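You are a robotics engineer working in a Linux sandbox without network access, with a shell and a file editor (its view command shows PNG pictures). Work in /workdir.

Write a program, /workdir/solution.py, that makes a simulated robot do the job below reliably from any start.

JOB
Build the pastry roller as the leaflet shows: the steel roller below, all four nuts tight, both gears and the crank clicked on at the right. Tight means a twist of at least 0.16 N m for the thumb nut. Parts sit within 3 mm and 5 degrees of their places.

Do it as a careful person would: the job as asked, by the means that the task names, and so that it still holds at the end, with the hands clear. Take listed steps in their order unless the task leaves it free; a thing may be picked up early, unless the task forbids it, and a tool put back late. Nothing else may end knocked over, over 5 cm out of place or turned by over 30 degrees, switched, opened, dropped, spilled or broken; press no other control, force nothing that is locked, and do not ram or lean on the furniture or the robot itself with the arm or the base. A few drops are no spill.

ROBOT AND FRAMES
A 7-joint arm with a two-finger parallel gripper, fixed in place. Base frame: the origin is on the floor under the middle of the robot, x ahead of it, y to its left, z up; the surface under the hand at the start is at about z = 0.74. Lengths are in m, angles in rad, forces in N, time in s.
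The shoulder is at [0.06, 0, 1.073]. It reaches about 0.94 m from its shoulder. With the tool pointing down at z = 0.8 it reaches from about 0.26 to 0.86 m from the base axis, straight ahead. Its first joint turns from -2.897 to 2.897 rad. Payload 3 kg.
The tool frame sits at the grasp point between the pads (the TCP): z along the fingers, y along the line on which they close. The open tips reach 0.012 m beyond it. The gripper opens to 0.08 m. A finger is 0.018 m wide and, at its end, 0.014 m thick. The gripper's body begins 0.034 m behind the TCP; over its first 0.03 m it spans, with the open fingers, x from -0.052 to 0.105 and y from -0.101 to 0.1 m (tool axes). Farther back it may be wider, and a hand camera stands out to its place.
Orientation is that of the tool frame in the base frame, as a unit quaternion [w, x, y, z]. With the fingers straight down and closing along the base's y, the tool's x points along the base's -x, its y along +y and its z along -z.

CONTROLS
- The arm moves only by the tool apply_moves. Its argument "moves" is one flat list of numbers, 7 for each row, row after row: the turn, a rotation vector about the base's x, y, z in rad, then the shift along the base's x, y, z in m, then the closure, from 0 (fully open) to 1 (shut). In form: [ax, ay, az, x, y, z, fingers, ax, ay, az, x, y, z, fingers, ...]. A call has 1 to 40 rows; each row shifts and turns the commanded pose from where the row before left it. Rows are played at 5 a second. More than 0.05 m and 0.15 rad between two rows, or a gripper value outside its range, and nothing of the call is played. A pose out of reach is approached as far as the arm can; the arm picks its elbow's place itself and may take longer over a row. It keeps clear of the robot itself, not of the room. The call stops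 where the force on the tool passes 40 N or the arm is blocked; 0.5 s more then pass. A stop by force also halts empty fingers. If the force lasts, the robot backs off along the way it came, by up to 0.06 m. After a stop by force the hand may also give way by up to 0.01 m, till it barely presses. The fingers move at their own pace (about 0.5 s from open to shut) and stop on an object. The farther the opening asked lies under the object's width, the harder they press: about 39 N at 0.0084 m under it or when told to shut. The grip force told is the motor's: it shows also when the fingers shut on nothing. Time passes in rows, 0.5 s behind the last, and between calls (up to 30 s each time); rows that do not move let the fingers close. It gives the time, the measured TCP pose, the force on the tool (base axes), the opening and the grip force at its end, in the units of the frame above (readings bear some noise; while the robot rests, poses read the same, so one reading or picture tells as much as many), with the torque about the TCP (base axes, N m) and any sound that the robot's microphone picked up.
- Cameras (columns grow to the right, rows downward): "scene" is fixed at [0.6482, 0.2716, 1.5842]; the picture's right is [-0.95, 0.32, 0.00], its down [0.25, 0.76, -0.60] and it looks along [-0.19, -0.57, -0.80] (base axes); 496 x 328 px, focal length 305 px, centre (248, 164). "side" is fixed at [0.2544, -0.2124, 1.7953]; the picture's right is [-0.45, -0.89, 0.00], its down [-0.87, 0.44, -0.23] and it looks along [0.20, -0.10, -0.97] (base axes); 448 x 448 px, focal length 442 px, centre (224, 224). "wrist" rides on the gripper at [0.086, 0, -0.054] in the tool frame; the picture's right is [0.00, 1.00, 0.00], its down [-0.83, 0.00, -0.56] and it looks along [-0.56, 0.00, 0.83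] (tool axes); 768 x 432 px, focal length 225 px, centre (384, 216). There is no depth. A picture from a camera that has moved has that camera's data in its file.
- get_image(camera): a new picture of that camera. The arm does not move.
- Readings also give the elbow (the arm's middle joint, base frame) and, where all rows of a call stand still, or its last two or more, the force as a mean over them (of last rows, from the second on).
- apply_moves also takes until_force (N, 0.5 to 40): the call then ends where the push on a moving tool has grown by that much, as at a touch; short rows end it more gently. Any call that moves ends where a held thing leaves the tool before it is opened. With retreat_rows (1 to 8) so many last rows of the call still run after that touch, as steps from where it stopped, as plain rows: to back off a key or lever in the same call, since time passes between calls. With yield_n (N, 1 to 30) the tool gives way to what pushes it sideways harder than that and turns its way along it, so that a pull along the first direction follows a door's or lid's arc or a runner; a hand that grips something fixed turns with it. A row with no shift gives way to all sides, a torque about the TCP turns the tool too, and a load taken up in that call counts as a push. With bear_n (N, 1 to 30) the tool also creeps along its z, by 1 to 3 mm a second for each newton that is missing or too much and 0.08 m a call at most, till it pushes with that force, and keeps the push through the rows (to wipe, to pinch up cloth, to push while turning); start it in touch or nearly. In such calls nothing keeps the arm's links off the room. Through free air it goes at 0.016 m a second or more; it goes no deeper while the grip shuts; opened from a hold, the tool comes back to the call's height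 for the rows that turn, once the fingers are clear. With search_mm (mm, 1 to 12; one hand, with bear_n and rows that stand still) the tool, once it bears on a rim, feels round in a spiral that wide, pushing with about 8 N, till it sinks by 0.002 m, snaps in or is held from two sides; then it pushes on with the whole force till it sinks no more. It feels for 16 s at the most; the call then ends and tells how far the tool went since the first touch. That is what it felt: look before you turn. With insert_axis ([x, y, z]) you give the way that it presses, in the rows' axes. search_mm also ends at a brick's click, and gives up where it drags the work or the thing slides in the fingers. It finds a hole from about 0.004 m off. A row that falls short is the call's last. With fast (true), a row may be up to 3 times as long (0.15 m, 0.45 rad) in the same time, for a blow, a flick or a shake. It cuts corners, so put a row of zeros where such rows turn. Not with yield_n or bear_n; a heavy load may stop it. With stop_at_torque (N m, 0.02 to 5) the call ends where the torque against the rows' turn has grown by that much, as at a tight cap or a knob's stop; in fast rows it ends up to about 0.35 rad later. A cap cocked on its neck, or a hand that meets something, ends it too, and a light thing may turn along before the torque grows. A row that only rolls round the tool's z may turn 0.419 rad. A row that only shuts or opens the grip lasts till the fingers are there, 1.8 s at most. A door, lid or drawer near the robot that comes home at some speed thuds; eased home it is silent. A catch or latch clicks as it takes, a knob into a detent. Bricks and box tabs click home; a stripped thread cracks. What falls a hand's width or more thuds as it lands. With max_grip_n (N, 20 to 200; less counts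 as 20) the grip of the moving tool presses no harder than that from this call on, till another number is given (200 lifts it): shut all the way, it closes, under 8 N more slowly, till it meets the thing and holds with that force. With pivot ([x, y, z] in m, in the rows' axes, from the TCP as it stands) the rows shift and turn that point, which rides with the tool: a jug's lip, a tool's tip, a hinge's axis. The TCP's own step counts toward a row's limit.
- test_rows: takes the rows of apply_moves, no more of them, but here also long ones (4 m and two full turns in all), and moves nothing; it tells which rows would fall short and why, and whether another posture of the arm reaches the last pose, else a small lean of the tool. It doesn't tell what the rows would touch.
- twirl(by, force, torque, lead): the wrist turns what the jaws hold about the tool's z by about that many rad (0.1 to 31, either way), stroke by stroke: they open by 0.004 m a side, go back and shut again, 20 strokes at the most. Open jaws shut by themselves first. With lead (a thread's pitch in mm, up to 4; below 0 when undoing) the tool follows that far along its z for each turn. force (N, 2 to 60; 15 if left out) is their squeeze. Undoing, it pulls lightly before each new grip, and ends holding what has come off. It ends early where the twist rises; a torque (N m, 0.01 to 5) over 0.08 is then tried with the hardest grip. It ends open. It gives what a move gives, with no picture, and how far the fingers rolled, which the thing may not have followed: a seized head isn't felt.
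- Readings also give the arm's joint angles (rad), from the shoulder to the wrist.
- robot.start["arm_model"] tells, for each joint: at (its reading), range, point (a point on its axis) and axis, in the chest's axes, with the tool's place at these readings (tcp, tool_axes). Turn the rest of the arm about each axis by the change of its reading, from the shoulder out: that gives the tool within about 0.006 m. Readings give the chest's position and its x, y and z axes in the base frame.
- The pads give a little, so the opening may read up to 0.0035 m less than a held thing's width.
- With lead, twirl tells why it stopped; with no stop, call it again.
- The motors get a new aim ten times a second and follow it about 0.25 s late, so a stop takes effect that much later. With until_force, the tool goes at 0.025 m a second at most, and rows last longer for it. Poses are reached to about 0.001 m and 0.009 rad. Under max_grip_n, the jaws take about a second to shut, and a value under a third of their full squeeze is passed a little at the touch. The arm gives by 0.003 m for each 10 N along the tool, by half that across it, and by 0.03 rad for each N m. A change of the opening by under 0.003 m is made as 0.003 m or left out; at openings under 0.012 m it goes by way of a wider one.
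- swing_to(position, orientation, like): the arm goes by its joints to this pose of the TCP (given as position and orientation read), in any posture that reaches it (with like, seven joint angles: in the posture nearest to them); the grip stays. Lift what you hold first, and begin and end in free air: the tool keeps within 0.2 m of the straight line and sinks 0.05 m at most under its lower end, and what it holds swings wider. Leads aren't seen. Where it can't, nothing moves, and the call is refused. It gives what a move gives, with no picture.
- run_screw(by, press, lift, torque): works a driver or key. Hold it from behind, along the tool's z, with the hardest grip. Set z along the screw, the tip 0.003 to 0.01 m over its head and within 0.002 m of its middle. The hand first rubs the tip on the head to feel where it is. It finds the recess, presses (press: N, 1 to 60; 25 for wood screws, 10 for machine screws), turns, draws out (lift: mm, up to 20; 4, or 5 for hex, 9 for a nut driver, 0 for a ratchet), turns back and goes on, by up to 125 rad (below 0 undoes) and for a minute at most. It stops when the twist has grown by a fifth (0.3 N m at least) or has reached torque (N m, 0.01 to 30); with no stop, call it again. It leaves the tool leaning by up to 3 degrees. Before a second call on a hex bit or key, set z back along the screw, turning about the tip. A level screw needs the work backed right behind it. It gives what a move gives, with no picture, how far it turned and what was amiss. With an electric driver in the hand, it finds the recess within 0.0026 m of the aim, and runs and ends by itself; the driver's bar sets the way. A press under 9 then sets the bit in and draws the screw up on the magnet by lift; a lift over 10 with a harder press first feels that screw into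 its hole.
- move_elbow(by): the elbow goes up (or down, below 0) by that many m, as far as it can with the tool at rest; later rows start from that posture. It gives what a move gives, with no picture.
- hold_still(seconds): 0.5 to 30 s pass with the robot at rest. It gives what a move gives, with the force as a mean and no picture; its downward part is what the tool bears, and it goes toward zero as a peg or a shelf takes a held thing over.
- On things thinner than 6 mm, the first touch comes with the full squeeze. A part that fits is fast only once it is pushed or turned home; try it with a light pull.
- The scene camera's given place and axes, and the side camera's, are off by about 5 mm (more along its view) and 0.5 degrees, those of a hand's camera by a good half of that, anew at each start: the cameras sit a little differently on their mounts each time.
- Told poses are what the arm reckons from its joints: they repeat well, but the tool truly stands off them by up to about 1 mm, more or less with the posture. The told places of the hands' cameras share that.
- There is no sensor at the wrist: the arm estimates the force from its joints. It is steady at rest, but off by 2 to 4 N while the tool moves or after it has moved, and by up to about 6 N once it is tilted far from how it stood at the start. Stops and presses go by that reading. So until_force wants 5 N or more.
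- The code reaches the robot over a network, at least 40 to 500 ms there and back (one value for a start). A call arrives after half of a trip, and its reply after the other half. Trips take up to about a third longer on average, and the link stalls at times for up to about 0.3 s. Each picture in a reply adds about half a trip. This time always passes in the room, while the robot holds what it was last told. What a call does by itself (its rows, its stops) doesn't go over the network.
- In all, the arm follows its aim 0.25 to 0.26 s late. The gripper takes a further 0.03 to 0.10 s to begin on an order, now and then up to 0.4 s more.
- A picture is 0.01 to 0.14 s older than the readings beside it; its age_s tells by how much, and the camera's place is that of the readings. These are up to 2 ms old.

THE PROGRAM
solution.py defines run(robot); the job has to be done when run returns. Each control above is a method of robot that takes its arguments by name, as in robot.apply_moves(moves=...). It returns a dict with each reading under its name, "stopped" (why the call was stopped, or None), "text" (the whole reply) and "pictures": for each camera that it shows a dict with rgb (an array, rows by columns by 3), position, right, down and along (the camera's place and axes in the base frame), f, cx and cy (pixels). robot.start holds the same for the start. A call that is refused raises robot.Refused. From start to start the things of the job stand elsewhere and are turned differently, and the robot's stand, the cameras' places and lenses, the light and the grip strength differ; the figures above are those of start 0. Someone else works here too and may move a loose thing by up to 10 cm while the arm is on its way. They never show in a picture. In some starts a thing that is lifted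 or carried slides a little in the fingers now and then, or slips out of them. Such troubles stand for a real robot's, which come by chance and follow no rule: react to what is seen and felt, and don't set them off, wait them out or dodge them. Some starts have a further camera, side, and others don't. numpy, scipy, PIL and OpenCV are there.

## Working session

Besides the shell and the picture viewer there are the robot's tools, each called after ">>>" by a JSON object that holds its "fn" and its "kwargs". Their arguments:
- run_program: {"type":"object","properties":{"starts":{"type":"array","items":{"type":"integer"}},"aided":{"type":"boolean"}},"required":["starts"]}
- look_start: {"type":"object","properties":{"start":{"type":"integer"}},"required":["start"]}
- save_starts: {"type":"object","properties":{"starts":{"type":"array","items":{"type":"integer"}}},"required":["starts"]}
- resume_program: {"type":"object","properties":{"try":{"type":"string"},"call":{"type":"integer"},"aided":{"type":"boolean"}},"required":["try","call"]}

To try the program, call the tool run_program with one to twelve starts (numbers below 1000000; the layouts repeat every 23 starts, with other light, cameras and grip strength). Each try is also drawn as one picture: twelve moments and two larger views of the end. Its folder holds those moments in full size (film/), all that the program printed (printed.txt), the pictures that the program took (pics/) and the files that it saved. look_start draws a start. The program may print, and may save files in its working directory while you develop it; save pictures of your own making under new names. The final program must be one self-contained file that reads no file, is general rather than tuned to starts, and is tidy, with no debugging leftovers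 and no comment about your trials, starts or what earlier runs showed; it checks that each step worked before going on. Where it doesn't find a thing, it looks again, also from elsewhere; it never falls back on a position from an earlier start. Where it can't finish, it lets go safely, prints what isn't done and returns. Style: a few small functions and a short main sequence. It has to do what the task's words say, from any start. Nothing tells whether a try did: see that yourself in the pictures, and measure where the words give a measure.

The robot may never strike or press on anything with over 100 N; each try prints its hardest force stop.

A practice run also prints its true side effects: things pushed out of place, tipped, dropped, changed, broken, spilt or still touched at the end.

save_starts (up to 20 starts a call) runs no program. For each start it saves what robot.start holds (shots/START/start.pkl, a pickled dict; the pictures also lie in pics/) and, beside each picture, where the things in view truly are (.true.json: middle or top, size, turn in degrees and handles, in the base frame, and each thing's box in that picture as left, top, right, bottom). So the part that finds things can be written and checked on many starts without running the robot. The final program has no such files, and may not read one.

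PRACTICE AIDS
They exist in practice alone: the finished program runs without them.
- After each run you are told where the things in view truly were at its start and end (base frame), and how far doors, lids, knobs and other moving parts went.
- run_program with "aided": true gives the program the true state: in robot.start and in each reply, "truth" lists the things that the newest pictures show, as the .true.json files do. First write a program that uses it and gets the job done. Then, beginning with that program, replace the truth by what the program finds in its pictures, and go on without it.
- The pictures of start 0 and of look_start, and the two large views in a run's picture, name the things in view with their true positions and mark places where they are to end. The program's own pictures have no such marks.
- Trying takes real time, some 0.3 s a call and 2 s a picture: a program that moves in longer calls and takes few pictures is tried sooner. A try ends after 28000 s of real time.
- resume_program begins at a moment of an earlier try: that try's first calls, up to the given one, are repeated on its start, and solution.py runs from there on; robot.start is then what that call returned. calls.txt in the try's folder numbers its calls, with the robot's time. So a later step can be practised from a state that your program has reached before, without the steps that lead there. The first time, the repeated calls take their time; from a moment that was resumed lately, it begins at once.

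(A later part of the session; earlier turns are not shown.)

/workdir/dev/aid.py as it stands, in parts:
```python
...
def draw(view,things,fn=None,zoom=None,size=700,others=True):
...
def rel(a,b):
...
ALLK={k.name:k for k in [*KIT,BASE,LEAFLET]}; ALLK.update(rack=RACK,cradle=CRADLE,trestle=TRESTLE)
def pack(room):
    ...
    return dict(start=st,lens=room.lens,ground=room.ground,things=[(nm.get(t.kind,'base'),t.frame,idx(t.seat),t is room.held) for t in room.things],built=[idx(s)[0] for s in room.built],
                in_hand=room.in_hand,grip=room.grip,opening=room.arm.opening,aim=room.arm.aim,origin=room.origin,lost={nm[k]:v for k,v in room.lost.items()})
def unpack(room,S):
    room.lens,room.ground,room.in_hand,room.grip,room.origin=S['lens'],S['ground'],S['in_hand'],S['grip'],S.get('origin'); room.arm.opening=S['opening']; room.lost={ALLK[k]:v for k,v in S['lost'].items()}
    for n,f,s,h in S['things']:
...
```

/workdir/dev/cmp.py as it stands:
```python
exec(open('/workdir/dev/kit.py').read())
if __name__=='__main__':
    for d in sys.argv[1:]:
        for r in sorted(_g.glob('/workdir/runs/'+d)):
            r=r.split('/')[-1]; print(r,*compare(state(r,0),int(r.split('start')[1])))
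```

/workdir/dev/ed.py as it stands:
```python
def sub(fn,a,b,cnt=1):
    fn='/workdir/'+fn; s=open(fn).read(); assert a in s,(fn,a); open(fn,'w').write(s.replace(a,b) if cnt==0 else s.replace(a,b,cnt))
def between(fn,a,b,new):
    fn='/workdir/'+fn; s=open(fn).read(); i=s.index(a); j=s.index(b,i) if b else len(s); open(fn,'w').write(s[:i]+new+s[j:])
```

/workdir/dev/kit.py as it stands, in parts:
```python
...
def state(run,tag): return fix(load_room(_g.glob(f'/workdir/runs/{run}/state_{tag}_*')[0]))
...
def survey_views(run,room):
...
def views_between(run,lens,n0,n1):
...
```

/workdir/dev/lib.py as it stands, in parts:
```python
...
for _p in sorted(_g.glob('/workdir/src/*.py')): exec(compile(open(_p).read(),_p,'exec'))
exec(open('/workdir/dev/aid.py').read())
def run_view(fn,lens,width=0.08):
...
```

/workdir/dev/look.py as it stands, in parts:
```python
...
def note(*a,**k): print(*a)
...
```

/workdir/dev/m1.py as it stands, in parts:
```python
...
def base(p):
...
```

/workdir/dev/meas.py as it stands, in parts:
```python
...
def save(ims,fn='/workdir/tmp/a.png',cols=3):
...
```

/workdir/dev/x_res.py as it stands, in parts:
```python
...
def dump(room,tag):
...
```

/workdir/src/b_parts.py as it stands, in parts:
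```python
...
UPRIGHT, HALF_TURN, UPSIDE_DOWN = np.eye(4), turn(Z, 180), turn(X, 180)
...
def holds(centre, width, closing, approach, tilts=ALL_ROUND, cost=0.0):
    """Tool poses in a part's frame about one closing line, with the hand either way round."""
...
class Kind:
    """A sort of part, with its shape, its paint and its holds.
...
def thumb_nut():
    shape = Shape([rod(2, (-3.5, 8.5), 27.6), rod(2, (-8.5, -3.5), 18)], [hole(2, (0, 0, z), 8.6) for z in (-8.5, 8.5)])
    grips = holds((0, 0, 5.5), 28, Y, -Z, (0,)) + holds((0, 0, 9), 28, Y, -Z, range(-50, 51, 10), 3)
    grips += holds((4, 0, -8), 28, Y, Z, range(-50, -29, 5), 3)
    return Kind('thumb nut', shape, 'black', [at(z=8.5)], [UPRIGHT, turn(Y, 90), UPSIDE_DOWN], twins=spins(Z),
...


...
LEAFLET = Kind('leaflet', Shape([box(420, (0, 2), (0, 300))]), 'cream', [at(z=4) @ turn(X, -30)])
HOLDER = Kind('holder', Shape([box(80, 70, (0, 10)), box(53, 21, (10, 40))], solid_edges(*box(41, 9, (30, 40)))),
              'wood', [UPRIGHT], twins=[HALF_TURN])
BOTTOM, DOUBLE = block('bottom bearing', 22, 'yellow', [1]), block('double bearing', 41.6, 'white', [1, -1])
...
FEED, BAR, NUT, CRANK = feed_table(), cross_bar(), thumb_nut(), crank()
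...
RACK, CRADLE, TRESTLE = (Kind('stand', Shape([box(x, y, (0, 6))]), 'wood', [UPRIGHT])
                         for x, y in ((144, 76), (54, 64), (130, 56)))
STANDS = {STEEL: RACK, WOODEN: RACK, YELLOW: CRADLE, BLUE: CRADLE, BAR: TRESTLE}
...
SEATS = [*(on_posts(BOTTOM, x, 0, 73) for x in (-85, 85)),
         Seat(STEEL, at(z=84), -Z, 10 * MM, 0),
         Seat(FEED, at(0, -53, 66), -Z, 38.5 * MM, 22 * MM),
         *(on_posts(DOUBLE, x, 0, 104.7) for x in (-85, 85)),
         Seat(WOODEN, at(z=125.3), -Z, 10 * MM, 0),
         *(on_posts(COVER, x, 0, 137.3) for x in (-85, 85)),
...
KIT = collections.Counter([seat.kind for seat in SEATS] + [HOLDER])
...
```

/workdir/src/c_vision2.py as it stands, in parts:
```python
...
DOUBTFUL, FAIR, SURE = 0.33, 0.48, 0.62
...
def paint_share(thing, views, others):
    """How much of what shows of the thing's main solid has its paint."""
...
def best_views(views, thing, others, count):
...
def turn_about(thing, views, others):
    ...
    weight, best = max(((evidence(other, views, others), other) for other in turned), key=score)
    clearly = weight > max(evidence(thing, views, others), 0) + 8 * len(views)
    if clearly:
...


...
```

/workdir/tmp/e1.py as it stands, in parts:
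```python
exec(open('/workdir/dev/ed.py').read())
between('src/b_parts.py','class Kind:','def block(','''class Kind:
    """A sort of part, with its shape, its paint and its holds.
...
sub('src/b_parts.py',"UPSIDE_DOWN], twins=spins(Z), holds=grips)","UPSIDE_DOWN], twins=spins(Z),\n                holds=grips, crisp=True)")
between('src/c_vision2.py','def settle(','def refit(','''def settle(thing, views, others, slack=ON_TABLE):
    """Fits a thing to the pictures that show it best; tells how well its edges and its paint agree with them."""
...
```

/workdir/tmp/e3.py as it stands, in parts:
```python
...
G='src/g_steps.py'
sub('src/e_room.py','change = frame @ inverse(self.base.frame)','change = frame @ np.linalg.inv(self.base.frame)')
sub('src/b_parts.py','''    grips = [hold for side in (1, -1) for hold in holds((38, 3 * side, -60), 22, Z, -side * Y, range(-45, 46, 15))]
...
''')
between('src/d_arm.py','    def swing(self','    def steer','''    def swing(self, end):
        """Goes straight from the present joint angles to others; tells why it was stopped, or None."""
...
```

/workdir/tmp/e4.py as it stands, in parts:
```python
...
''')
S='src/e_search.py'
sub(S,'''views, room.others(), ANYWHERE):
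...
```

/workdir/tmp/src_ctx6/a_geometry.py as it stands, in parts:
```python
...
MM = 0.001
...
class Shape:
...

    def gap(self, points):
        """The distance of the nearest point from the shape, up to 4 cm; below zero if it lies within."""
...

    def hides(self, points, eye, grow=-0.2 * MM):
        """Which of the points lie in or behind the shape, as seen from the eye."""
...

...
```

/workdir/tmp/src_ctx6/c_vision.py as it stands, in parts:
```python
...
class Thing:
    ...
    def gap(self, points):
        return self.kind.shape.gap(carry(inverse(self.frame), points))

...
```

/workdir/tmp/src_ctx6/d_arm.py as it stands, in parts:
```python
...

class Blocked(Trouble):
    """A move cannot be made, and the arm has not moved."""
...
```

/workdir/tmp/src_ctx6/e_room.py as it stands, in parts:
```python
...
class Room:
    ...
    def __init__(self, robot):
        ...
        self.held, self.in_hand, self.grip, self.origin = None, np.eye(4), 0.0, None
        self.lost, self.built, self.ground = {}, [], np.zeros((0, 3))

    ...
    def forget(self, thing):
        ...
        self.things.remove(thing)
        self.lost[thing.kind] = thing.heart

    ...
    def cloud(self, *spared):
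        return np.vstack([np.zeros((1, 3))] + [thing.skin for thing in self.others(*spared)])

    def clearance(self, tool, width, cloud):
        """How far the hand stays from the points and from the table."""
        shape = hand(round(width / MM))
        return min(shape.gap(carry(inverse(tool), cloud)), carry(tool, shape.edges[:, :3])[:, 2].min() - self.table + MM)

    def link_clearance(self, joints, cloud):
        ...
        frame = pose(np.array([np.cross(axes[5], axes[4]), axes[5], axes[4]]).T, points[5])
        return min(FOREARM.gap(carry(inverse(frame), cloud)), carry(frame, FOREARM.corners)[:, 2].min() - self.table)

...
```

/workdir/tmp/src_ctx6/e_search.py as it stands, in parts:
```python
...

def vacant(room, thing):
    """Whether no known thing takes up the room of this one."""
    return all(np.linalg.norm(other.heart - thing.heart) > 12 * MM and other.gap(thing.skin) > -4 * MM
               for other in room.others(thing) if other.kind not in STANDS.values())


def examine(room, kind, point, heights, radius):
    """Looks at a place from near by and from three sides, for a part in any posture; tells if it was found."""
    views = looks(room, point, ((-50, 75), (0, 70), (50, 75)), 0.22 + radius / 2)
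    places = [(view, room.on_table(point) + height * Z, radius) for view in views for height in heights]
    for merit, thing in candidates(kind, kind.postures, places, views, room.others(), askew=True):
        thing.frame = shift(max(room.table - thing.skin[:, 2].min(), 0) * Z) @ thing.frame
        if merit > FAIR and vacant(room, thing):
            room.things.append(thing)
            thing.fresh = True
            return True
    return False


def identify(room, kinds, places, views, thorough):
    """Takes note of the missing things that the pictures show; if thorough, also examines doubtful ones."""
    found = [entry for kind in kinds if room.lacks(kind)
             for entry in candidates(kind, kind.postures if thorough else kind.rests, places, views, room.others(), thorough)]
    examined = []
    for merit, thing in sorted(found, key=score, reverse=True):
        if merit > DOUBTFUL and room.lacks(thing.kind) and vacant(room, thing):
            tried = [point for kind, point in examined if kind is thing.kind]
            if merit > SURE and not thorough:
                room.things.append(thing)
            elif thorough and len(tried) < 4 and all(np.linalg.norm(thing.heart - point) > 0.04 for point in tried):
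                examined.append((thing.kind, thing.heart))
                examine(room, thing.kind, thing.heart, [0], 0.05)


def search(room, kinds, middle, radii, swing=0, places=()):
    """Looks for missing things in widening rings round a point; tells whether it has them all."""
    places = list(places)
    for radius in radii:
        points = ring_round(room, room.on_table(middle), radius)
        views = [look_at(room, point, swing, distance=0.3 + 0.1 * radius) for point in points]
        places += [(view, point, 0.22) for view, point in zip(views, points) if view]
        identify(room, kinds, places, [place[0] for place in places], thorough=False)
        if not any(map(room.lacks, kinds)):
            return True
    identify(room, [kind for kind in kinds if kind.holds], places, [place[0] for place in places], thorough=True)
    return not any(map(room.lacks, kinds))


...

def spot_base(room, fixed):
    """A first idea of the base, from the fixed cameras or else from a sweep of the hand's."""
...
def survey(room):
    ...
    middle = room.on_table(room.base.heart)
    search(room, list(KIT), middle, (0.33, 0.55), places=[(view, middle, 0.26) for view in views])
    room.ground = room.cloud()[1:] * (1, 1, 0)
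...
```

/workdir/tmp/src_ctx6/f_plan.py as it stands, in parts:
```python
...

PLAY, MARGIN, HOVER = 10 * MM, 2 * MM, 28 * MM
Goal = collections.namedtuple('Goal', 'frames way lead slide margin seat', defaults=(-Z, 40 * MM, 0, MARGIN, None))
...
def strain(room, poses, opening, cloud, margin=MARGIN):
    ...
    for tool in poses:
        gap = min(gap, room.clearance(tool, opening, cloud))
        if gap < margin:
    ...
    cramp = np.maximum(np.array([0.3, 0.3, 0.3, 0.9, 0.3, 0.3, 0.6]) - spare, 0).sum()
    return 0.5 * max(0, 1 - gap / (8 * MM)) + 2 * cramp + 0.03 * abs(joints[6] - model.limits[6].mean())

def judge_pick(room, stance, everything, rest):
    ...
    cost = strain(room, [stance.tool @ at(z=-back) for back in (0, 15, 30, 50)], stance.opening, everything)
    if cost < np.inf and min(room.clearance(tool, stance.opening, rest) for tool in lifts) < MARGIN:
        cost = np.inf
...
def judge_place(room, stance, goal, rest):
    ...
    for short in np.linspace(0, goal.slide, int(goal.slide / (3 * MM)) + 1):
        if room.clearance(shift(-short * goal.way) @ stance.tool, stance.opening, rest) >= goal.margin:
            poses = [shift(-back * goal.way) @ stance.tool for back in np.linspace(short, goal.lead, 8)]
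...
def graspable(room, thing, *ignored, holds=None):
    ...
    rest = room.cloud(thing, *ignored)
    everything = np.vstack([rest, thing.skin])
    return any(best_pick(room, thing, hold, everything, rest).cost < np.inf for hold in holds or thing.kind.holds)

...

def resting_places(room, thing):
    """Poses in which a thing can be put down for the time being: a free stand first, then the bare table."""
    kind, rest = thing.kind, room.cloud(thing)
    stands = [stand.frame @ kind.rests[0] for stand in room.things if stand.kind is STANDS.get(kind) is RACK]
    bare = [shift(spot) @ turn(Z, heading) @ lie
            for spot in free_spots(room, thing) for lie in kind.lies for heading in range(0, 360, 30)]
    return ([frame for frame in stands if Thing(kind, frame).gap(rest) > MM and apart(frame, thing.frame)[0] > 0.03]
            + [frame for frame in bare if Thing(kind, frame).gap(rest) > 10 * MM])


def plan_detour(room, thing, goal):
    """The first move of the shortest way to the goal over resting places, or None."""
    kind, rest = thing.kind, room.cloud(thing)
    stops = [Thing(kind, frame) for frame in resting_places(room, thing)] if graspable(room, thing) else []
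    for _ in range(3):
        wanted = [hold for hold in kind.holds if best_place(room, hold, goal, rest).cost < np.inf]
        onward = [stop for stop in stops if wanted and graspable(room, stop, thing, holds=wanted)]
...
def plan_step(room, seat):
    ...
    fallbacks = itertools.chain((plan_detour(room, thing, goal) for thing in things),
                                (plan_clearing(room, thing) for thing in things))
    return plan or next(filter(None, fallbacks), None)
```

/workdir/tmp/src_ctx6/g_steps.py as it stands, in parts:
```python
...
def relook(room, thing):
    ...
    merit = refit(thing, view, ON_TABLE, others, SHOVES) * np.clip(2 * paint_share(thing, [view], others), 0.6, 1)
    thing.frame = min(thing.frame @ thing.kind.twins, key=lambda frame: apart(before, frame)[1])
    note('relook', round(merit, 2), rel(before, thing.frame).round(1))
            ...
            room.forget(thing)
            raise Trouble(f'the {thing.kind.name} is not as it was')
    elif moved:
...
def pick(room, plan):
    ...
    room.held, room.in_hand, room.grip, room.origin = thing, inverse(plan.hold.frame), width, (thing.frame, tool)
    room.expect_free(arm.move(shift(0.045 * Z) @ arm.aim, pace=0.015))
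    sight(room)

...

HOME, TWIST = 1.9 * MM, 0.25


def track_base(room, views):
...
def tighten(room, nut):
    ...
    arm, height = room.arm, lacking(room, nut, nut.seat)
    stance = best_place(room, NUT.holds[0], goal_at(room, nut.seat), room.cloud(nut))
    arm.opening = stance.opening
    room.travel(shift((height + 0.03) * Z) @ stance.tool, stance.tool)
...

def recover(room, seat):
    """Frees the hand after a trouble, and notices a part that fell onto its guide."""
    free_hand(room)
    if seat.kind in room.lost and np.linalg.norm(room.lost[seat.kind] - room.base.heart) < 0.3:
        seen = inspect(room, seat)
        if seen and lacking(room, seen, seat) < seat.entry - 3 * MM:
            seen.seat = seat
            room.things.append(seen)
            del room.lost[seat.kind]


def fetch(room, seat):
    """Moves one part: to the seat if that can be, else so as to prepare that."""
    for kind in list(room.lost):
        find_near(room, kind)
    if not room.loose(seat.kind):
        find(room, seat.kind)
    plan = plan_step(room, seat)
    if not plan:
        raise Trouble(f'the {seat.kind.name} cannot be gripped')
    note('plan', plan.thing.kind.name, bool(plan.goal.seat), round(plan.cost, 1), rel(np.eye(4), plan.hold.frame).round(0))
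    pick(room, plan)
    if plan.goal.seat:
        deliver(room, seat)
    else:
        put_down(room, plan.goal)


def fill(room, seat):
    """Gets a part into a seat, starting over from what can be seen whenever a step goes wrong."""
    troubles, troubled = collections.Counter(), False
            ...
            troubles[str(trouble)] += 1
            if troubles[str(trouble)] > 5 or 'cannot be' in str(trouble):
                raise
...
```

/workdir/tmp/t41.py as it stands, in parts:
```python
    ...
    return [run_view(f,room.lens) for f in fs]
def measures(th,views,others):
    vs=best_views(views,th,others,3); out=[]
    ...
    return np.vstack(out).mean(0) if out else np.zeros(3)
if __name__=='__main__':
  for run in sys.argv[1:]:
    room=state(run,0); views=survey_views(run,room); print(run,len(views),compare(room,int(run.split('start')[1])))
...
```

```bash
cd /workdir; python3 - <<'E'
s=open('tmp/t41.py').read(); i=s.index('def measures'); j=s.index("if __name__=='__main__':\n  for")
open('tmp/meas.py','w').write(s[i:j])
E
cat > tmp/t43.py <<'E'
exec(open('/workdir/dev/kit.py').read()); exec(open('/workdir/tmp/meas.py').read())
run='030_start13'; room=state(run,'end'); views=views_between(run,room.lens,186,437); print(len(views))
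L=[t for t in room.things if t.kind is LEAFLET][0]
for th in room.loose(FEED,DOUBLE):
    o=room.others(th); print(th.kind.name,th.heart.round(3),carry(inverse(L.frame),th.skin).min(0),carry(inverse(L.frame),th.skin).max(0),measures(th,views,o),paint_share(th,best_views(views,th,o,3),o),[v.name for v in best_views(views,th,o,3)])
ph=room.loose(FEED)[0]; room.things.remove(ph)
vs=views[:3]; point=room.on_table(np.array([0.31,0.6,0]))
for th in room.loose():
    if np.linalg.norm(th.heart-point)<0.2:
        t=Thing(th.kind,th.frame); print(th.kind.name,th.heart.round(2),len(best_views(vs,t,room.others(th),3)),round(rate(t,vs,room.others(th)),2))
d=min(room.loose(DOUBLE),key=lambda t:np.linalg.norm(t.heart-point)); room.things.remove(d)
places=[(v,point+h*Z,0.16) for v in vs for h in (0,)]
res=[]
for kind in (FEED,DOUBLE):
  for name,post in (('post',kind.postures),('leans',kind.leans)):
    t0=time.time(); c=candidates(kind,post,places,vs,room.others(),True); print(kind.name,name,f'{time.time()-t0:.0f}s',[(round(m,2),t.heart.round(3),t.frame[2,:3].round(2)) for m,t in c[:3]])
    res.append(c[0])
  room.things.append(max(res[-2:],key=score)[1])
save([draw(v,room.things[-2:],size=480) for v in vs])
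E
OMP_NUM_THREADS=1 python3 tmp/t43.py
```

```text
58
double bearing [0.34 0.55 0.76] [-0.41 -0.11 -0.06] [-0.32 -0.05  0.  ] [0.21 0.1  0.22] 0.9322033898305084 ['467', '227', '223']
double bearing [0.4  0.44 0.76] [-0.27 -0.16 -0.08] [-0.23 -0.07 -0.01] [0.92 0.86 0.19] 0.9791666666666666 ['401', '232', '227']
feed table [0.59 0.49 0.83] [-0.18 -0.06  0.01] [-0.12  0.07  0.15] [0.65 0.58 0.3 ] 0.9758064516129032 ['292', '480', '479']
bearing cover [0.25 0.41 0.75] 3 0.81
double bearing [0.34 0.55 0.76] 3 0.1
double bearing [0.4  0.44 0.76] 3 0.81
holder [0.25 0.66 0.75] 2 0.8
feed table post 4s [(np.float64(0.74), array([0.27, 0.55, 0.77]), array([0.  , 0.96, 0.27])), (np.float64(0.74), array([0.27, 0.55, 0.77]), array([0.  , 0.96, 0.27])), (np.float64(0.73), array([0.27, 0.55, 0.77]), array([0.  , 0.96, 0.28]))]
feed table leans 32s [(np.float64(0.74), array([0.27, 0.55, 0.77]), array([-0.  , -0.96,  0.28])), (np.float64(0.73), array([0.27, 0.55, 0.77]), array([0.  , 0.96, 0.28])), (np.float64(0.57), array([0.28, 0.56, 0.77]), array([-0.  , -0.99,  0.13]))]
double bearing post 4s [(np.float64(0.73), array([0.35, 0.54, 0.76]), array([-0.,  0.,  1.])), (np.float64(0.66), array([0.35, 0.54, 0.76]), array([0.05, 0.  , 1.  ])), (np.float64(0.66), array([0.35, 0.54, 0.76]), array([ 0.05, -0.  ,  1.  ]))]
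double bearing leans 31s [(np.float64(0.7), array([0.35, 0.54, 0.76]), array([-0.01, -0.  , -1.  ])), (np.float64(0.66), array([0.35, 0.54, 0.76]), array([-0.05, -0.  ,  1.  ])), (np.float64(0.66), array([0.35, 0.54, 0.76]), array([-0.05, -0.01,  1.  ]))]
```

View /workdir/tmp/a.png

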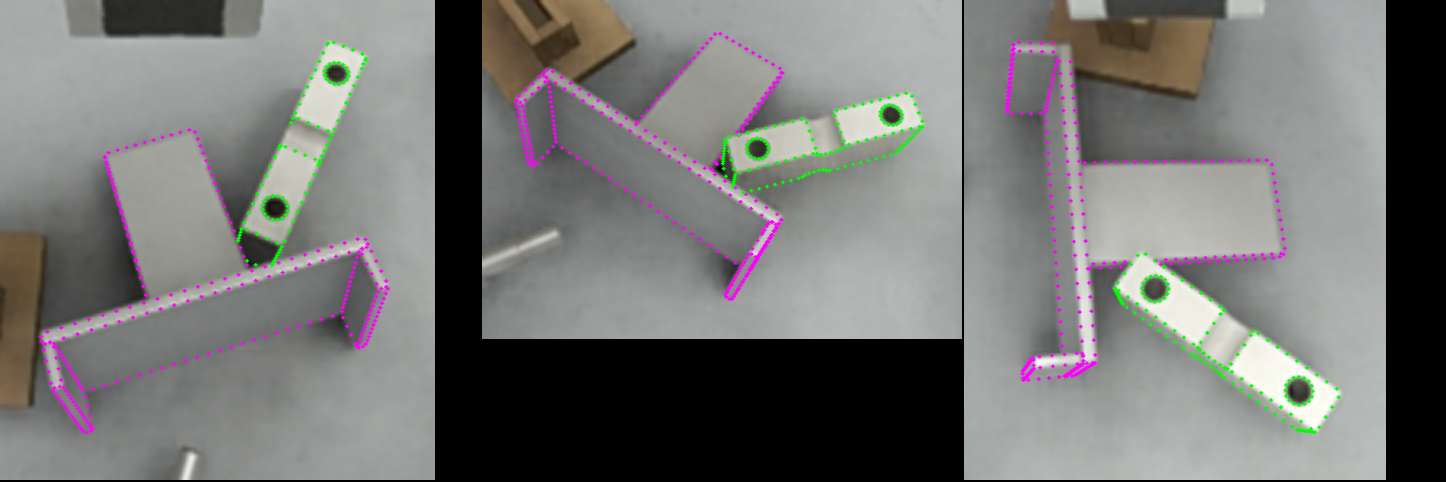

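```bash
cd /workdir; cat > tmp/e2.py <<'E'
exec(open('/workdir/dev/ed.py').read())
sub('src/c_vision2.py',"+ 8 * len(views)","+ 3 + 2 * len(views)")
between('src/e_search.py','def vacant(','def spot_base(','''def vacant(room, thing):
    """Whether no known thing takes up the room of this one, and it is not behind the leaflet."""
    others = [other for other in room.others(thing) if other.kind not in STANDS.values()]
    behind = [other.hides(thing.skin, room.base.heart).mean() > 0.1 for other in others if other.kind is LEAFLET]
    return not any(behind) and all(np.linalg.norm(other.heart - thing.heart) > 12 * MM
                                   and other.gap(thing.skin) > -4 * MM for other in others)


def adopt(room, kind, places, views):
    """Takes note of a part that the pictures show at the places in any posture; tells whether they show one."""
    found = []
    for postures, least in ((kind.postures, SURE), (kind.leans, FAIR)):
        found += candidates(kind, postures, places, views, room.others(), askew=True)
        for merit, thing in sorted(found, key=score, reverse=True):
            thing.frame = shift(max(room.table - thing.skin[:, 2].min(), 0) * Z) @ thing.frame
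            if merit > least and vacant(room, thing):
                note('adopt', kind.name, round(merit, 2), thing.heart.round(2) * 100, thing.frame[2, :3], view=views[-1], things=[thing])
                room.things.append(thing)
                thing.fresh = True
                return True
    return False


def confirm(room, thing, views):
    """Whether the pictures show a known thing in its place, or cannot tell."""
    trial, others = Thing(thing.kind, thing.frame), room.others(thing)
    if len(best_views(views, trial, others, 2)) < 2:
        return True
    shown = rate(trial, views, others) > FAIR - 0.1
    if shown and apart(thing.frame, trial.frame)[0] > 2 * MM:
        thing.frame = trial.frame
    return shown


def examine(room, kind, point, heights, radius):
    """Looks at a place from three sides for a missing part, and for changes round it; tells whether it was found."""
    views = looks(room, point, ((-50, 75), (0, 70), (50, 75)), 0.22 + radius / 2)
    doubted = [thing for thing in room.loose()
               if np.linalg.norm((thing.heart - point)[:2]) < radius + 0.04 and not confirm(room, thing, views)]
    room.things = [thing for thing in room.things if thing not in doubted]
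    found = adopt(room, kind, [(view, room.on_table(point) + height * Z, radius) for view in views for height in heights], views)
    for thing in doubted:
        note('doubted', thing.kind.name)
        if vacant(room, thing) and confirm(room, thing, views):
            room.things.append(thing)
        elif not adopt(room, thing.kind, [(view, room.on_table(thing.heart), 0.12) for view in views], views):
            room.lost.append((thing.kind, thing.heart))
    return found


def identify(room, kinds, places, thorough):
    """Takes note of the missing things that the pictures show; if thorough, also examines doubtful ones."""
    views, examined = [place[0] for place in places], []
    found = [entry for kind in kinds if room.lacks(kind)
             for entry in candidates(kind, kind.postures if thorough else kind.rests, places, views, room.others(), thorough)]
    for merit, thing in sorted(found, key=score, reverse=True):
        if merit > DOUBTFUL - 0.05 and room.lacks(thing.kind) and vacant(room, thing):
            tried = [point for kind, point in examined if kind is thing.kind]
            if merit > SURE and not thorough:
                room.things.append(thing)
            elif thorough and len(tried) < 4 and all(np.linalg.norm(thing.heart - point) > 0.04 for point in tried):
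                examined.append((thing.kind, thing.heart))
                examine(room, thing.kind, thing.heart, [0], 0.05)


def search(room, kinds, radii, swing=0, places=()):
    """Looks for missing things in widening rings round the base, till it has them all."""
    places = list(places)
    for radius in radii:
        points = ring_round(room, room.on_table(room.base.heart), radius)
        views = [look_at(room, point, swing, distance=0.3 + 0.1 * radius) for point in points]
        places += [(view, point, 0.22) for view, point in zip(views, points) if view]
        identify(room, kinds, places, thorough=False)
        identify(room, [kind for kind in kinds if kind.holds], places, thorough=radius > 0.3)
        if not any(room.lacks(kind) for kind in kinds if kind.holds):
            return


def find_near(room, kind, point):
    """Looks for a part round the place where it was lost: on the table, on the base, and a little farther off."""
    over_base = np.linalg.norm((point - room.base.heart)[:2]) < 0.22
    tries = [(room.on_table(point) + 0.05 * over_base * Z, [0, 0.012], 0.16)]
    tries += [(room.base.heart + 0.1 * Z, np.arange(0.05, 0.18, 0.018), 0.13)] * over_base
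    tries += [(spot, [0], 0.13) for spot in ring_round(room, room.on_table(point), 0.17)]
    any(examine(room, kind, *arguments) for arguments in tries)


def find(room, kind):
    """Finds a part of a kind: all over the table, then from other sides."""
    for swing in (0, 60, -60):
        search(room, [kind], (0.14, 0.33, 0.55), swing)
        if room.loose(kind):
            return
    raise Hopeless(f'the {kind.name} is not to be seen')


''')
sub('src/e_search.py',"search(room, list(KIT), middle, (0.33, 0.55), places","search(room, list(KIT), (0.33, 0.55), places=")
sub('src/e_search.py',"places==","places=")
sub('src/d_arm.py','''class Blocked(''','''class Hopeless(Trouble):
    """A step cannot be done by trying it again."""


class Blocked(''')
sub('src/e_room.py',"self.lost, self.built, self.ground = {}, [], np.zeros((0, 3))","self.lost, self.built, self.ground = [], [], np.zeros((0, 3))")
sub('src/e_room.py',"self.lost[thing.kind] = thing.heart","self.lost.append((thing.kind, thing.heart))")
sub('src/b_parts.py',"'wood', [UPRIGHT], twins=[HALF_TURN])","'wood', [UPRIGHT], [UPRIGHT], twins=[HALF_TURN])")
sub('dev/aid.py',"lost={nm[k]:v for k,v in room.lost.items()}","lost=[(nm[k],v) for k,v in room.lost]")
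sub('dev/aid.py',"room.lost={ALLK[k]:v for k,v in S['lost'].items()}","room.lost=[(ALLK[k],v) for k,v in (S['lost'].items() if isinstance(S['lost'],dict) else S['lost'])]")
E
python3 tmp/e2.py; cat > tmp/t44.py <<'E'
exec(open('/workdir/dev/kit.py').read())
for r in sorted(_g.glob('/workdir/runs/0[23][09]*')):
    run=r.split('/')[-1]
    if run<'029': continue
    room=state(run,0); print(run,len(survey_views(run,room)),'holder' if room.loose(HOLDER) else '-',[round(float(np.linalg.norm((t.heart-room.base.heart)[:2])),2) for t in sorted(room.loose(),key=lambda t:-np.linalg.norm((t.heart-room.base.heart)[:2]))[:4]])
E
OMP_NUM_THREADS=1 python3 tmp/t44.py
```

```text
029_start0 19 holder [0.45, 0.38, 0.38, 0.34]
029_start10 16 holder [0.5, 0.5, 0.44, 0.4]
029_start3 11 holder [0.43, 0.4, 0.38, 0.37]
029_start5 16 holder [0.52, 0.49, 0.45, 0.41]
029_start7 16 holder [0.56, 0.46, 0.43, 0.42]
029_start8 15 holder [0.47, 0.42, 0.41, 0.4]
030_start1 20 - [0.41, 0.38, 0.38, 0.37]
030_start11 20 holder [0.45, 0.42, 0.39, 0.37]
030_start12 11 holder [0.44, 0.41, 0.39, 0.36]
030_start13 16 holder [0.46, 0.42, 0.4, 0.38]
030_start14 19 holder [0.45, 0.4, 0.4, 0.38]
030_start15 24 - [0.5, 0.44, 0.42, 0.37]
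030_start2 25 holder [0.72, 0.46, 0.4, 0.39]
030_start4 17 holder [0.54, 0.48, 0.48, 0.43]
030_start9 17 holder [0.45, 0.42, 0.4, 0.38]
```

```bash
cd /workdir; cat > tmp/e3.py <<'E'
exec(open('/workdir/dev/ed.py').read())
sub('src/e_search.py','''        identify(room, [kind for kind in kinds if kind.holds], places, thorough=radius > 0.3)
        if not any(room.lacks(kind) for kind in kinds if kind.holds):
            return
''','''        if not any(map(room.lacks, kinds)):
            return
    identify(room, [kind for kind in kinds if kind.holds], places, thorough=True)
    identify(room, kinds, places, thorough=False)
''')
E
python3 tmp/e3.py; cat > tmp/t45.py <<'E'
exec(open('/workdir/dev/kit.py').read())
ims=[]
for run in ('030_start1','030_start15'):
    room=state(run,0); vs=survey_views(run,room); f=room.loose(FEED)[0]; print(f.frame[:3,3],f.frame[2,:3])
    places=[(v,room.on_table(f.heart),0.25) for v in best_views(vs,f,room.others(f),5)]
    c=candidates(HOLDER,HOLDER.rests,places,vs,room.others()); print([(round(m,2),t.heart.round(2)) for m,t in c[:3]])
    ims+=[draw(v,[c[0][1],f],size=480) for v in best_views(vs,c[0][1],room.others(),3)]
save(ims)
E
OMP_NUM_THREADS=1 python3 tmp/t45.py
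```

```text
[0.21 0.87 0.76] [0.   0.99 0.15]
[(np.float64(0.61), array([0.17, 0.85, 0.75])), (np.float64(0.6), array([0.17, 0.85, 0.75])), (np.float64(0.6), array([0.17, 0.85, 0.75]))]
[-0.03  0.66  0.79] [-0. -0.  1.]
[(np.float64(0.62), array([-0.01,  0.6 ,  0.74])), (np.float64(0.62), array([-0.01,  0.6 ,  0.74])), (np.float64(0.62), array([-0.01,  0.6 ,  0.74]))]
```

View /workdir/tmp/a.png

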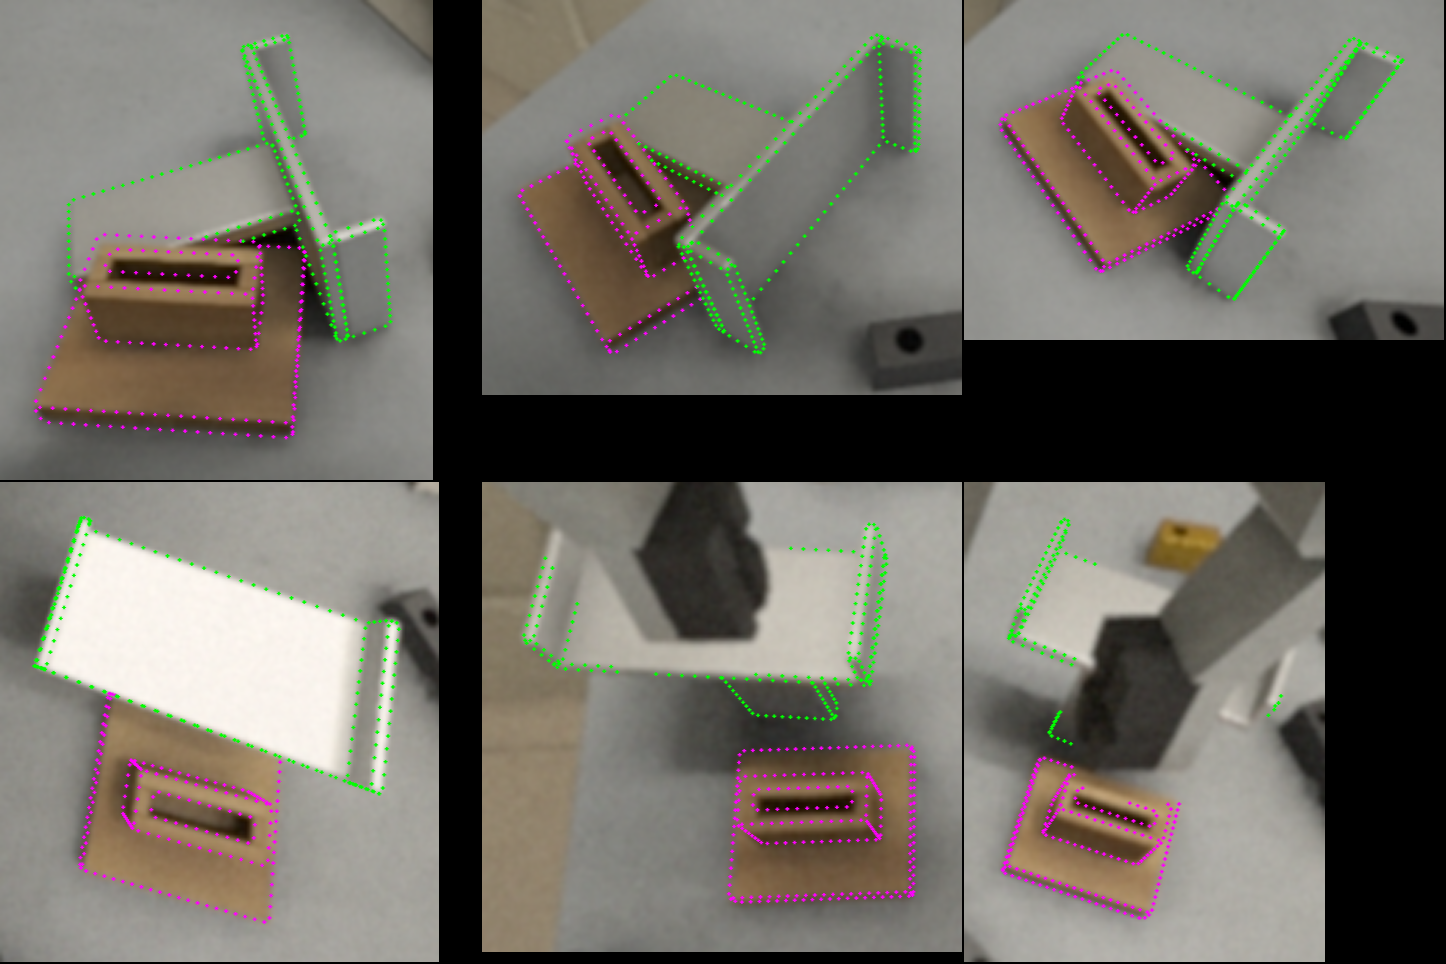

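```bash
cd /workdir; cat > tmp/t45.py <<'E'
exec(open('/workdir/dev/kit.py').read())
D=[]
for run in ('030_start9','030_start14','029_start0','029_start3','030_start4'):
    room=state(run,0); vs=survey_views(run,room); h=room.loose(HOLDER)[0]; D.append((room,best_views(vs,h,room.others(h),3),h))
for plate in (8,10,12):
  for top in (32,34,36,38,40):
    K=Kind('holder', Shape([box(80, 70, (0, plate)), box(53, 21, (plate, top))], solid_edges(*box(41, 9, (top-10, top)))),'wood',[UPRIGHT])
    print(plate,top,np.array([settle(Thing(K,h.frame),vs,room.others(h)) for room,vs,h in D]))
E
OMP_NUM_THREADS=1 python3 tmp/t45.py
```

```text
8 32 [0.87 0.72 0.79 0.88 0.72]
8 34 [0.87 0.75 0.85 0.89 0.75]
8 36 [0.8  0.68 0.76 0.76 0.7 ]
8 38 [0.8  0.61 0.64 0.76 0.65]
8 40 [0.73 0.6  0.63 0.77 0.67]
10 32 [0.81 0.74 0.75 0.79 0.74]
10 34 [0.9  0.7  0.85 0.89 0.78]
10 36 [0.87 0.74 0.82 0.86 0.76]
10 38 [0.82 0.68 0.75 0.75 0.7 ]
10 40 [0.77 0.6  0.61 0.79 0.74]
12 32 [0.7  0.63 0.68 0.6  0.7 ]
12 34 [0.71 0.62 0.76 0.72 0.72]
12 36 [0.84 0.66 0.8  0.85 0.73]
12 38 [0.82 0.58 0.78 0.74 0.7 ]
12 40 [0.75 0.51 0.71 0.69 0.65]
```

```bash
cd /workdir; cat > tmp/e4.py <<'E'
exec(open('/workdir/dev/ed.py').read())
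sub('src/b_parts.py',"[box(80, 70, (0, 10)), box(53, 21, (10, 40))], solid_edges(*box(41, 9, (30, 40)))","[box(80, 70, (0, 9)), box(53, 21, (9, 34.5))], solid_edges(*box(41, 9, (25, 34.5)))")
sub('src/b_parts.py',"holds((0, 0, 9), 28, Y, -Z, range(-50, 51, 10), 3)","holds((0, 0, 9), 28, Y, -Z, (10, 20, 30), 3)")
sub('src/b_parts.py',"    grips += holds((4, 0, -8), 28, Y, Z, range(-50, -29, 5), 3)","    grips += holds((4, 0, 9), 28, Y, -Z, range(30, 61, 5), 3) + holds((4, 0, -4), 28, Y, Z, range(-60, -29, 5), 3)\n    grips += holds((4, 0, 3), 28, Y, -Z, (75, 90, 105), 4) + holds((0, 0, -5), 28, Y, Z, (0, -15), 4)")
sub('src/f_plan.py',"raise Trouble","raise Hopeless") if 0 else None
sub('src/f_plan.py','''                                (plan_clearing(room, thing) for thing in things))''','''                                (plan_clearing(room, thing) for thing in things),
                                (plan_aside(room, thing) for thing in things))''')
between('src/f_plan.py','def resting_places(','def plan_detour(','''def resting_places(room, thing):
    """Poses in which a thing can be put down for the time being: a free stand first, then the bare table.

    A thing that leans on something may also be put down as it is, to tip over there.
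    """
    kind, rest = thing.kind, room.cloud(thing)
    stands = [stand.frame @ kind.rests[0] for stand in room.things if stand.kind is STANDS.get(kind) is RACK]
    leaning = ((thing.frame @ kind.twins)[:, 2, :3] @ np.array(kind.lies)[:, 2, :3].T).max() < 0.98
    lies = kind.lies + [kind.shape.lying(pose(thing.frame[:3, :3]))] * int(leaning)
    bare = [shift(spot) @ turn(Z, heading) @ lie
            for spot in free_spots(room, thing) for lie in lies for heading in range(0, 360, 30)]
    return ([frame for frame in stands if Thing(kind, frame).gap(rest) > MM and apart(frame, thing.frame)[0] > 0.03]
            + [frame for frame in bare if Thing(kind, frame).gap(rest) > 10 * MM])


''')
sub('src/g_steps.py','''    thing.frame = min(thing.frame @ thing.kind.twins, key''','''    if merit > DOUBTFUL and turn_about(thing, [view], others):
        raise Trouble(f'the {thing.kind.name} lies the other way round')
    thing.frame = min(thing.frame @ thing.kind.twins, key''')
sub('src/g_steps.py','''    room.expect_free(arm.move(shift(0.045 * Z) @ arm.aim, pace=0.015))
''','''    if thing.kind is FEED:
        room.lost += [(kind, thing.heart) for kind in KIT if kind.holds and room.lacks(kind)]
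    room.expect_free(arm.move(shift(0.045 * Z) @ arm.aim, pace=0.015))
''')
sub('src/g_steps.py','''    stance = best_place(room, NUT.holds[0], goal_at(room, nut.seat), room.cloud(nut))
    arm.opening''','''    leaning = (best_place(room, hold, goal_at(room, nut.seat), room.cloud(nut)) for hold in TWIRLING)
    stance = next((stance for stance in leaning if stance.cost < np.inf), None)
    if not stance:
        raise Hopeless('the thumb nut is out of reach')
    arm.opening''')
sub('src/g_steps.py',"HOME, TWIST = 1.9 * MM, 0.25\n","HOME, TWIST = 1.9 * MM, 0.25\nTWIRLING = holds((0, 0, 5.5), 28, Y, -Z, (0, 2, -2, 4, -4))\n")
between('src/g_steps.py','def recover(','def fill(','''def recover(room, seat):
    """Frees the hand after a trouble, and notices a part that fell onto its guide."""
    free_hand(room)
    if room.lost and room.lost[-1][0] is seat.kind and not room.seated(seat):
        seen = np.linalg.norm(room.lost[-1][1] - carry(room.base.frame, seat.frame[:3, 3])) < 0.2 and inspect(room, seat)
        if seen and lacking(room, seen, seat) < seat.entry - 3 * MM:
            seen.seat = seat
            room.things.append(seen)


def fetch(room, seat):
    """Moves one part: to the seat if that can be, else so as to prepare that."""
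    lost, room.lost = room.lost, []
    for kind, point in lost:
        if room.lacks(kind):
            find_near(room, kind, point)
    if not room.loose(seat.kind):
        find(room, seat.kind)
    plan = plan_step(room, seat)
    if not plan:
        raise Hopeless(f'the {seat.kind.name} cannot be gripped')
    note('plan', plan.thing.kind.name, bool(plan.goal.seat), round(plan.cost, 1), rel(np.eye(4), plan.hold.frame).round(0))
    pick(room, plan)
    if plan.goal.seat:
        deliver(room, seat)
    else:
        put_down(room, plan.goal)


''')
sub('src/g_steps.py',"or 'cannot be' in str(trouble)","or isinstance(trouble, Hopeless)")
E
python3 tmp/e4.py; cat > tmp/t46.py <<'E'
exec(open('/workdir/dev/kit.py').read())
rng=np.random.default_rng(int(sys.argv[1])); runs=sys.argv[2].split(','); idx=[int(i) for i in sys.argv[3].split(',')]
def quiet_chain(room,seat):
    out=[]
    for k in range(5):
        plan=plan_step(room,seat)
        if not plan: return out+['NONE']
        plan.thing.frame=plan.place.tool@inverse(plan.hold.frame); out.append(f'{plan.thing.kind.name[:4]}{plan.cost:.0f}')
        if plan.goal.seat: return out
    return out+['LOOP']
for i in idx:
  for run in runs:
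    seat=SEATS[i]; kind=seat.kind
    for li,lie in enumerate(kind.lies):
        room=state(run,i); ths=room.loose(kind); th=ths[rng.integers(len(ths))]
        for o in ths:
            if o is not th: o.kind=Kind('other',kind.shape,kind.paint,kind.rests)
        o=th.heart; rest=room.cloud(th)
        for _ in range(500):
            f=rng.random(); p=room.on_table(o*(1-f)+room.base.heart*f)+rng.normal(0,0.04,3)*(1,1,0)
            th.frame=shift(p)@turn(Z,rng.random()*360)@lie
            if th.gap(rest)>MM and vacant(room,th): break
        t0=time.time(); fr=th.frame; g=th.gap(rest); r=quiet_chain(room,seat)
        print(run,i,kind.name,li,f'gap {g*1000:.0f} r {np.linalg.norm(p[:2]-[0.06,0]):.2f}',' '.join(r),f'{time.time()-t0:.0f}s',flush=True)
        if r[-1] in('NONE','LOOP'): pickle.dump((run,i,fr,o),open(f'/workdir/tmp/fail_{run}_{i}_{li}_{sys.argv[1]}.pkl','wb'))
E
(OMP_NUM_THREADS=1 timeout 560 python3 tmp/t46.py 1 030_start1,030_start11 1,2,3,5,6,8 > tmp/o1.txt 2>&1 &) ; OMP_NUM_THREADS=1 timeout 560 python3 tmp/t46.py 1 030_start1,030_start11 10,14,15,16,17 > tmp/o2.txt 2>&1; sleep 5; cat tmp/o1.txt tmp/o2.txt
```

```text
030_start1 1 bottom bearing 0 gap 7 r 0.70 bott7 12s
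030_start1 1 bottom bearing 1 gap 12 r 0.78 bott7 bott9 52s
030_start1 1 bottom bearing 2 gap 11 r 0.74 bott1 bott8 64s
030_start1 1 bottom bearing 3 gap 36 r 0.77 bott6 bott3 bott5 328s
030_start11 1 bottom bearing 0 gap 9 r 0.54 bott5 8s
030_start11 1 bottom bearing 1 gap 4 r 0.52 bott5 bott4 61s
030_start1 10 cross bar 0 gap 19 r 0.62 cros2 1s
030_start11 10 cross bar 0 gap 28 r 0.42 cros2 1s
030_start1 14 thumb nut 0 gap 27 r 0.51 thum1 2s
030_start1 14 thumb nut 1 gap 40 r 0.47 thum7 5s
```

```bash
cd /workdir; cat > tmp/t47.py <<'E'
exec(open('/workdir/dev/kit.py').read())
import cProfile,pstats
rng=np.random.default_rng(1); room=state('030_start11',1); seat=SEATS[1]; th=room.loose(BOTTOM)[0]
th.frame=shift(room.on_table(th.heart))@turn(Z,40)@BOTTOM.lies[int(sys.argv[1])]
print(len(room.cloud()))
cProfile.run('print(plan_step(room,seat).cost)','/tmp/prof'); pstats.Stats('/tmp/prof').sort_stats('cumtime').print_stats(28)
E
OMP_NUM_THREADS=1 timeout 500 python3 tmp/t47.py 2 | cut -c1-150 | tail -40
```

```text
24407
0.934592830453245
Sun Dec 27 20:44:09 2026    /tmp/prof

         8976321 function calls (8966294 primitive calls) in 76.133 seconds

   Ordered by: cumulative time
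   List reduced from 238 to 28 due to restriction <28>

   ncalls  tottime  percall  cumtime  percall filename:lineno(function)
        1    0.000    0.000   76.141   76.141 {built-in method builtins.exec}
        1    0.000    0.000   76.141   76.141 <string>:1(<module>)
        1    0.000    0.000   76.141   76.141 /workdir/src/f_plan.py:194(plan_step)
     6374    0.027    0.000   75.175    0.012 /workdir/src/f_plan.py:79(best_stance)
    20993    0.372    0.000   67.331    0.003 /workdir/src/e_room.py:67(clearance)
        2    0.000    0.000   63.284   31.642 {built-in method builtins.next}
        2    0.000    0.000   63.283   31.642 /workdir/src/f_plan.py:199(<genexpr>)
        1    0.002    0.002   63.283   63.283 /workdir/src/f_plan.py:152(plan_detour)
    22281   17.625    0.001   62.506    0.003 /workdir/src/a_geometry.py:138(gap)
     8344    0.038    0.000   55.892    0.007 /workdir/src/f_plan.py:45(strain)
     5811    0.010    0.000   44.937    0.008 /workdir/src/f_plan.py:87(best_pick)
     7792    0.014    0.000   44.378    0.006 /workdir/src/f_plan.py:88(<lambda>)
     7792    0.132    0.000   44.364    0.006 /workdir/src/f_plan.py:60(judge_pick)
   296202   42.675    0.000   42.675    0.000 {method 'reduce' of 'numpy.ufunc' objects}
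      149    0.002    0.000   40.131    0.269 /workdir/src/f_plan.py:115(graspable)
      152    0.001    0.000   40.061    0.264 {built-in method builtins.any}
     5913    0.005    0.000   40.060    0.007 /workdir/src/f_plan.py:119(<genexpr>)
      563    0.002    0.000   30.803    0.055 /workdir/src/f_plan.py:91(best_place)
      750    0.002    0.000   30.744    0.041 /workdir/src/f_plan.py:92(<lambda>)
      750    0.086    0.000   30.742    0.041 /workdir/src/f_plan.py:68(judge_place)
    71934    0.048    0.000   25.287    0.000 {method 'max' of 'numpy.ndarray' objects}
        2    0.003    0.002   22.640   11.320 /workdir/src/f_plan.py:95(plan_hold)
97095/87068    0.045    0.000   11.726    0.000 {built-in method builtins.min}
        2    0.000    0.000   11.110    5.555 /workdir/src/f_plan.py:197(<genexpr>)
    22281    0.025    0.000    7.107    0.000 {method 'all' of 'numpy.ndarray' objects}
```

```bash
cd /workdir; cat > tmp/e5.py <<'E'
exec(open('/workdir/dev/ed.py').read())
between('src/a_geometry.py','    def gap(self, points):','    def hides(','''    def gap(self, points, frame, reach=0.03):
        """The distance of the nearest point from the shape in a pose, up to a reach; below zero if it lies within."""
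        local = frame[:3, :3].T @ points.T - (frame[:3, 3] @ frame[:3, :3])[:, None]
        near = (local > self.low.min(0)[:, None] - reach) & (local < self.high.max(0)[:, None] + reach)
        local, half = local.compress(near[0] & near[1] & near[2], axis=1), (self.high - self.low) / 2
        middle = local[:, None] - (self.low + half).T[..., None]
        beyond = np.abs(middle) - half.T[..., None]
        for i in np.flatnonzero(self.axis >= 0):
            axis = self.axis[i]
            beyond[axis - 1, i] = np.sqrt(middle[axis - 1, i] ** 2 + middle[axis - 2, i] ** 2) - half[i, axis - 1]
            beyond[axis - 2, i] = -1
        outside = np.maximum(beyond, 0)
        return min(np.sqrt(np.einsum('ijk,ijk->jk', outside, outside).min(initial=reach ** 2)), reach) or beyond.max(0).min()

''')
sub('src/c_vision.py',"return self.kind.shape.gap(carry(inverse(self.frame), points))","return self.kind.shape.gap(points, self.frame)")
sub('src/e_room.py',"def clearance(self, tool, width, cloud):","def clearance(self, tool, width, cloud, reach=0.03):")
sub('src/e_room.py',"shape.gap(carry(inverse(tool), cloud)), carry(tool, shape.edges[:, :3])[:, 2].min() - self.table + MM)","shape.gap(cloud, tool, reach), (shape.edges[:, :3] @ tool[2, :3]).min() + tool[2, 3] - self.table + MM)")
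sub('src/e_room.py',"FOREARM.gap(carry(inverse(frame), cloud))","FOREARM.gap(cloud, frame)")
sub('src/e_room.py',"return np.vstack([np.zeros((1, 3))] + [thing.skin for thing in self.others(*spared)])","return np.asfortranarray(np.vstack([np.zeros((1, 3))] + [thing.skin for thing in self.others(*spared)]))")
sub('src/f_plan.py',"gap = min(gap, room.clearance(tool, opening, cloud))","gap = min(gap, room.clearance(tool, opening, cloud, ROOMY))")
sub('src/f_plan.py',"1 - gap / (8 * MM)","1 - gap / ROOMY")
sub('src/f_plan.py',"PLAY, MARGIN, HOVER = 10 * MM, 2 * MM, 28 * MM","PLAY, MARGIN, ROOMY, HOVER = 10 * MM, 2 * MM, 8 * MM, 28 * MM")
sub('src/f_plan.py',"room.clearance(tool, stance.opening, rest) for tool in lifts","room.clearance(tool, stance.opening, rest, ROOMY) for tool in lifts")
sub('src/f_plan.py',"stance.opening, rest) >= goal.margin","stance.opening, rest, ROOMY) >= goal.margin")
sub('src/f_plan.py','''    everything = np.vstack([rest, thing.skin])
    return any(best_pick(room, thing, hold, everything, rest).cost < np.inf for hold in holds or thing.kind.holds)''','''    everything = np.asfortranarray(np.vstack([rest, thing.skin]))
    return any(judge_pick(room, stance, everything, rest).cost < np.inf
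               for hold in holds or thing.kind.holds for stance in pick_stances(room, thing, hold))''')
E
python3 tmp/e5.py; OMP_NUM_THREADS=1 timeout 500 python3 tmp/t47.py 2 | cut -c1-150 | tail -38
```

```text
Sun Dec 27 20:44:39 2026    /tmp/prof

         8276810 function calls (8262944 primitive calls) in 10.892 seconds

   Ordered by: cumulative time
   List reduced from 238 to 28 due to restriction <28>

   ncalls  tottime  percall  cumtime  percall filename:lineno(function)
        1    0.000    0.000   10.898   10.898 {built-in method builtins.exec}
        1    0.000    0.000   10.898   10.898 <string>:1(<module>)
        1    0.000    0.000   10.898   10.898 /workdir/src/f_plan.py:195(plan_step)
        2    0.000    0.000    9.342    4.671 {built-in method builtins.next}
        2    0.000    0.000    9.342    4.671 /workdir/src/f_plan.py:200(<genexpr>)
        1    0.001    0.001    9.341    9.341 /workdir/src/f_plan.py:153(plan_detour)
     8113    0.016    0.000    8.407    0.001 /workdir/src/f_plan.py:45(strain)
      149    0.001    0.000    5.381    0.036 /workdir/src/f_plan.py:115(graspable)
      787    0.005    0.000    5.347    0.007 /workdir/src/e_room.py:78(posture)
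      152    0.001    0.000    5.303    0.035 {built-in method builtins.any}
     6939    0.012    0.000    5.302    0.001 /workdir/src/f_plan.py:119(<genexpr>)
      610    0.003    0.000    5.249    0.009 /workdir/src/f_plan.py:79(best_stance)
     7561    0.073    0.000    5.240    0.001 /workdir/src/f_plan.py:60(judge_pick)
      563    0.001    0.000    4.895    0.009 /workdir/src/f_plan.py:91(best_place)
      750    0.001    0.000    4.849    0.006 /workdir/src/f_plan.py:92(<lambda>)
      750    0.041    0.000    4.848    0.006 /workdir/src/f_plan.py:68(judge_place)
      789    0.014    0.000    4.444    0.006 /workdir/src/d_arm.py:64(posture)
    20573    0.131    0.000    4.287    0.000 /workdir/src/e_room.py:67(clearance)
    21799    3.159    0.000    4.152    0.000 /workdir/src/a_geometry.py:138(gap)
     1348    0.283    0.000    3.827    0.003 /workdir/src/d_arm.py:42(solve)
        2    0.003    0.001    3.657    1.828 /workdir/src/f_plan.py:95(plan_hold)
    20102    0.455    0.000    1.941    0.000 /workdir/src/a_geometry.py:48(twist)
    21184    0.911    0.000    1.752    0.000 /workdir/src/d_arm.py:32(forward)
101961/88095    0.019    0.000    1.425    0.000 {built-in method builtins.min}
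        2    0.000    0.000    1.382    0.691 /workdir/src/f_plan.py:198(<genexpr>)
    58451    0.034    0.000    1.222    0.000 {built-in method builtins.sorted}
     5523    0.011    0.000    1.124    0.000 /workdir/src/d_arm.py:71(<lambda>)
     5523    0.018    0.000    0.645    0.000 /workdir/src/a_geometry.py:58(apart)
```

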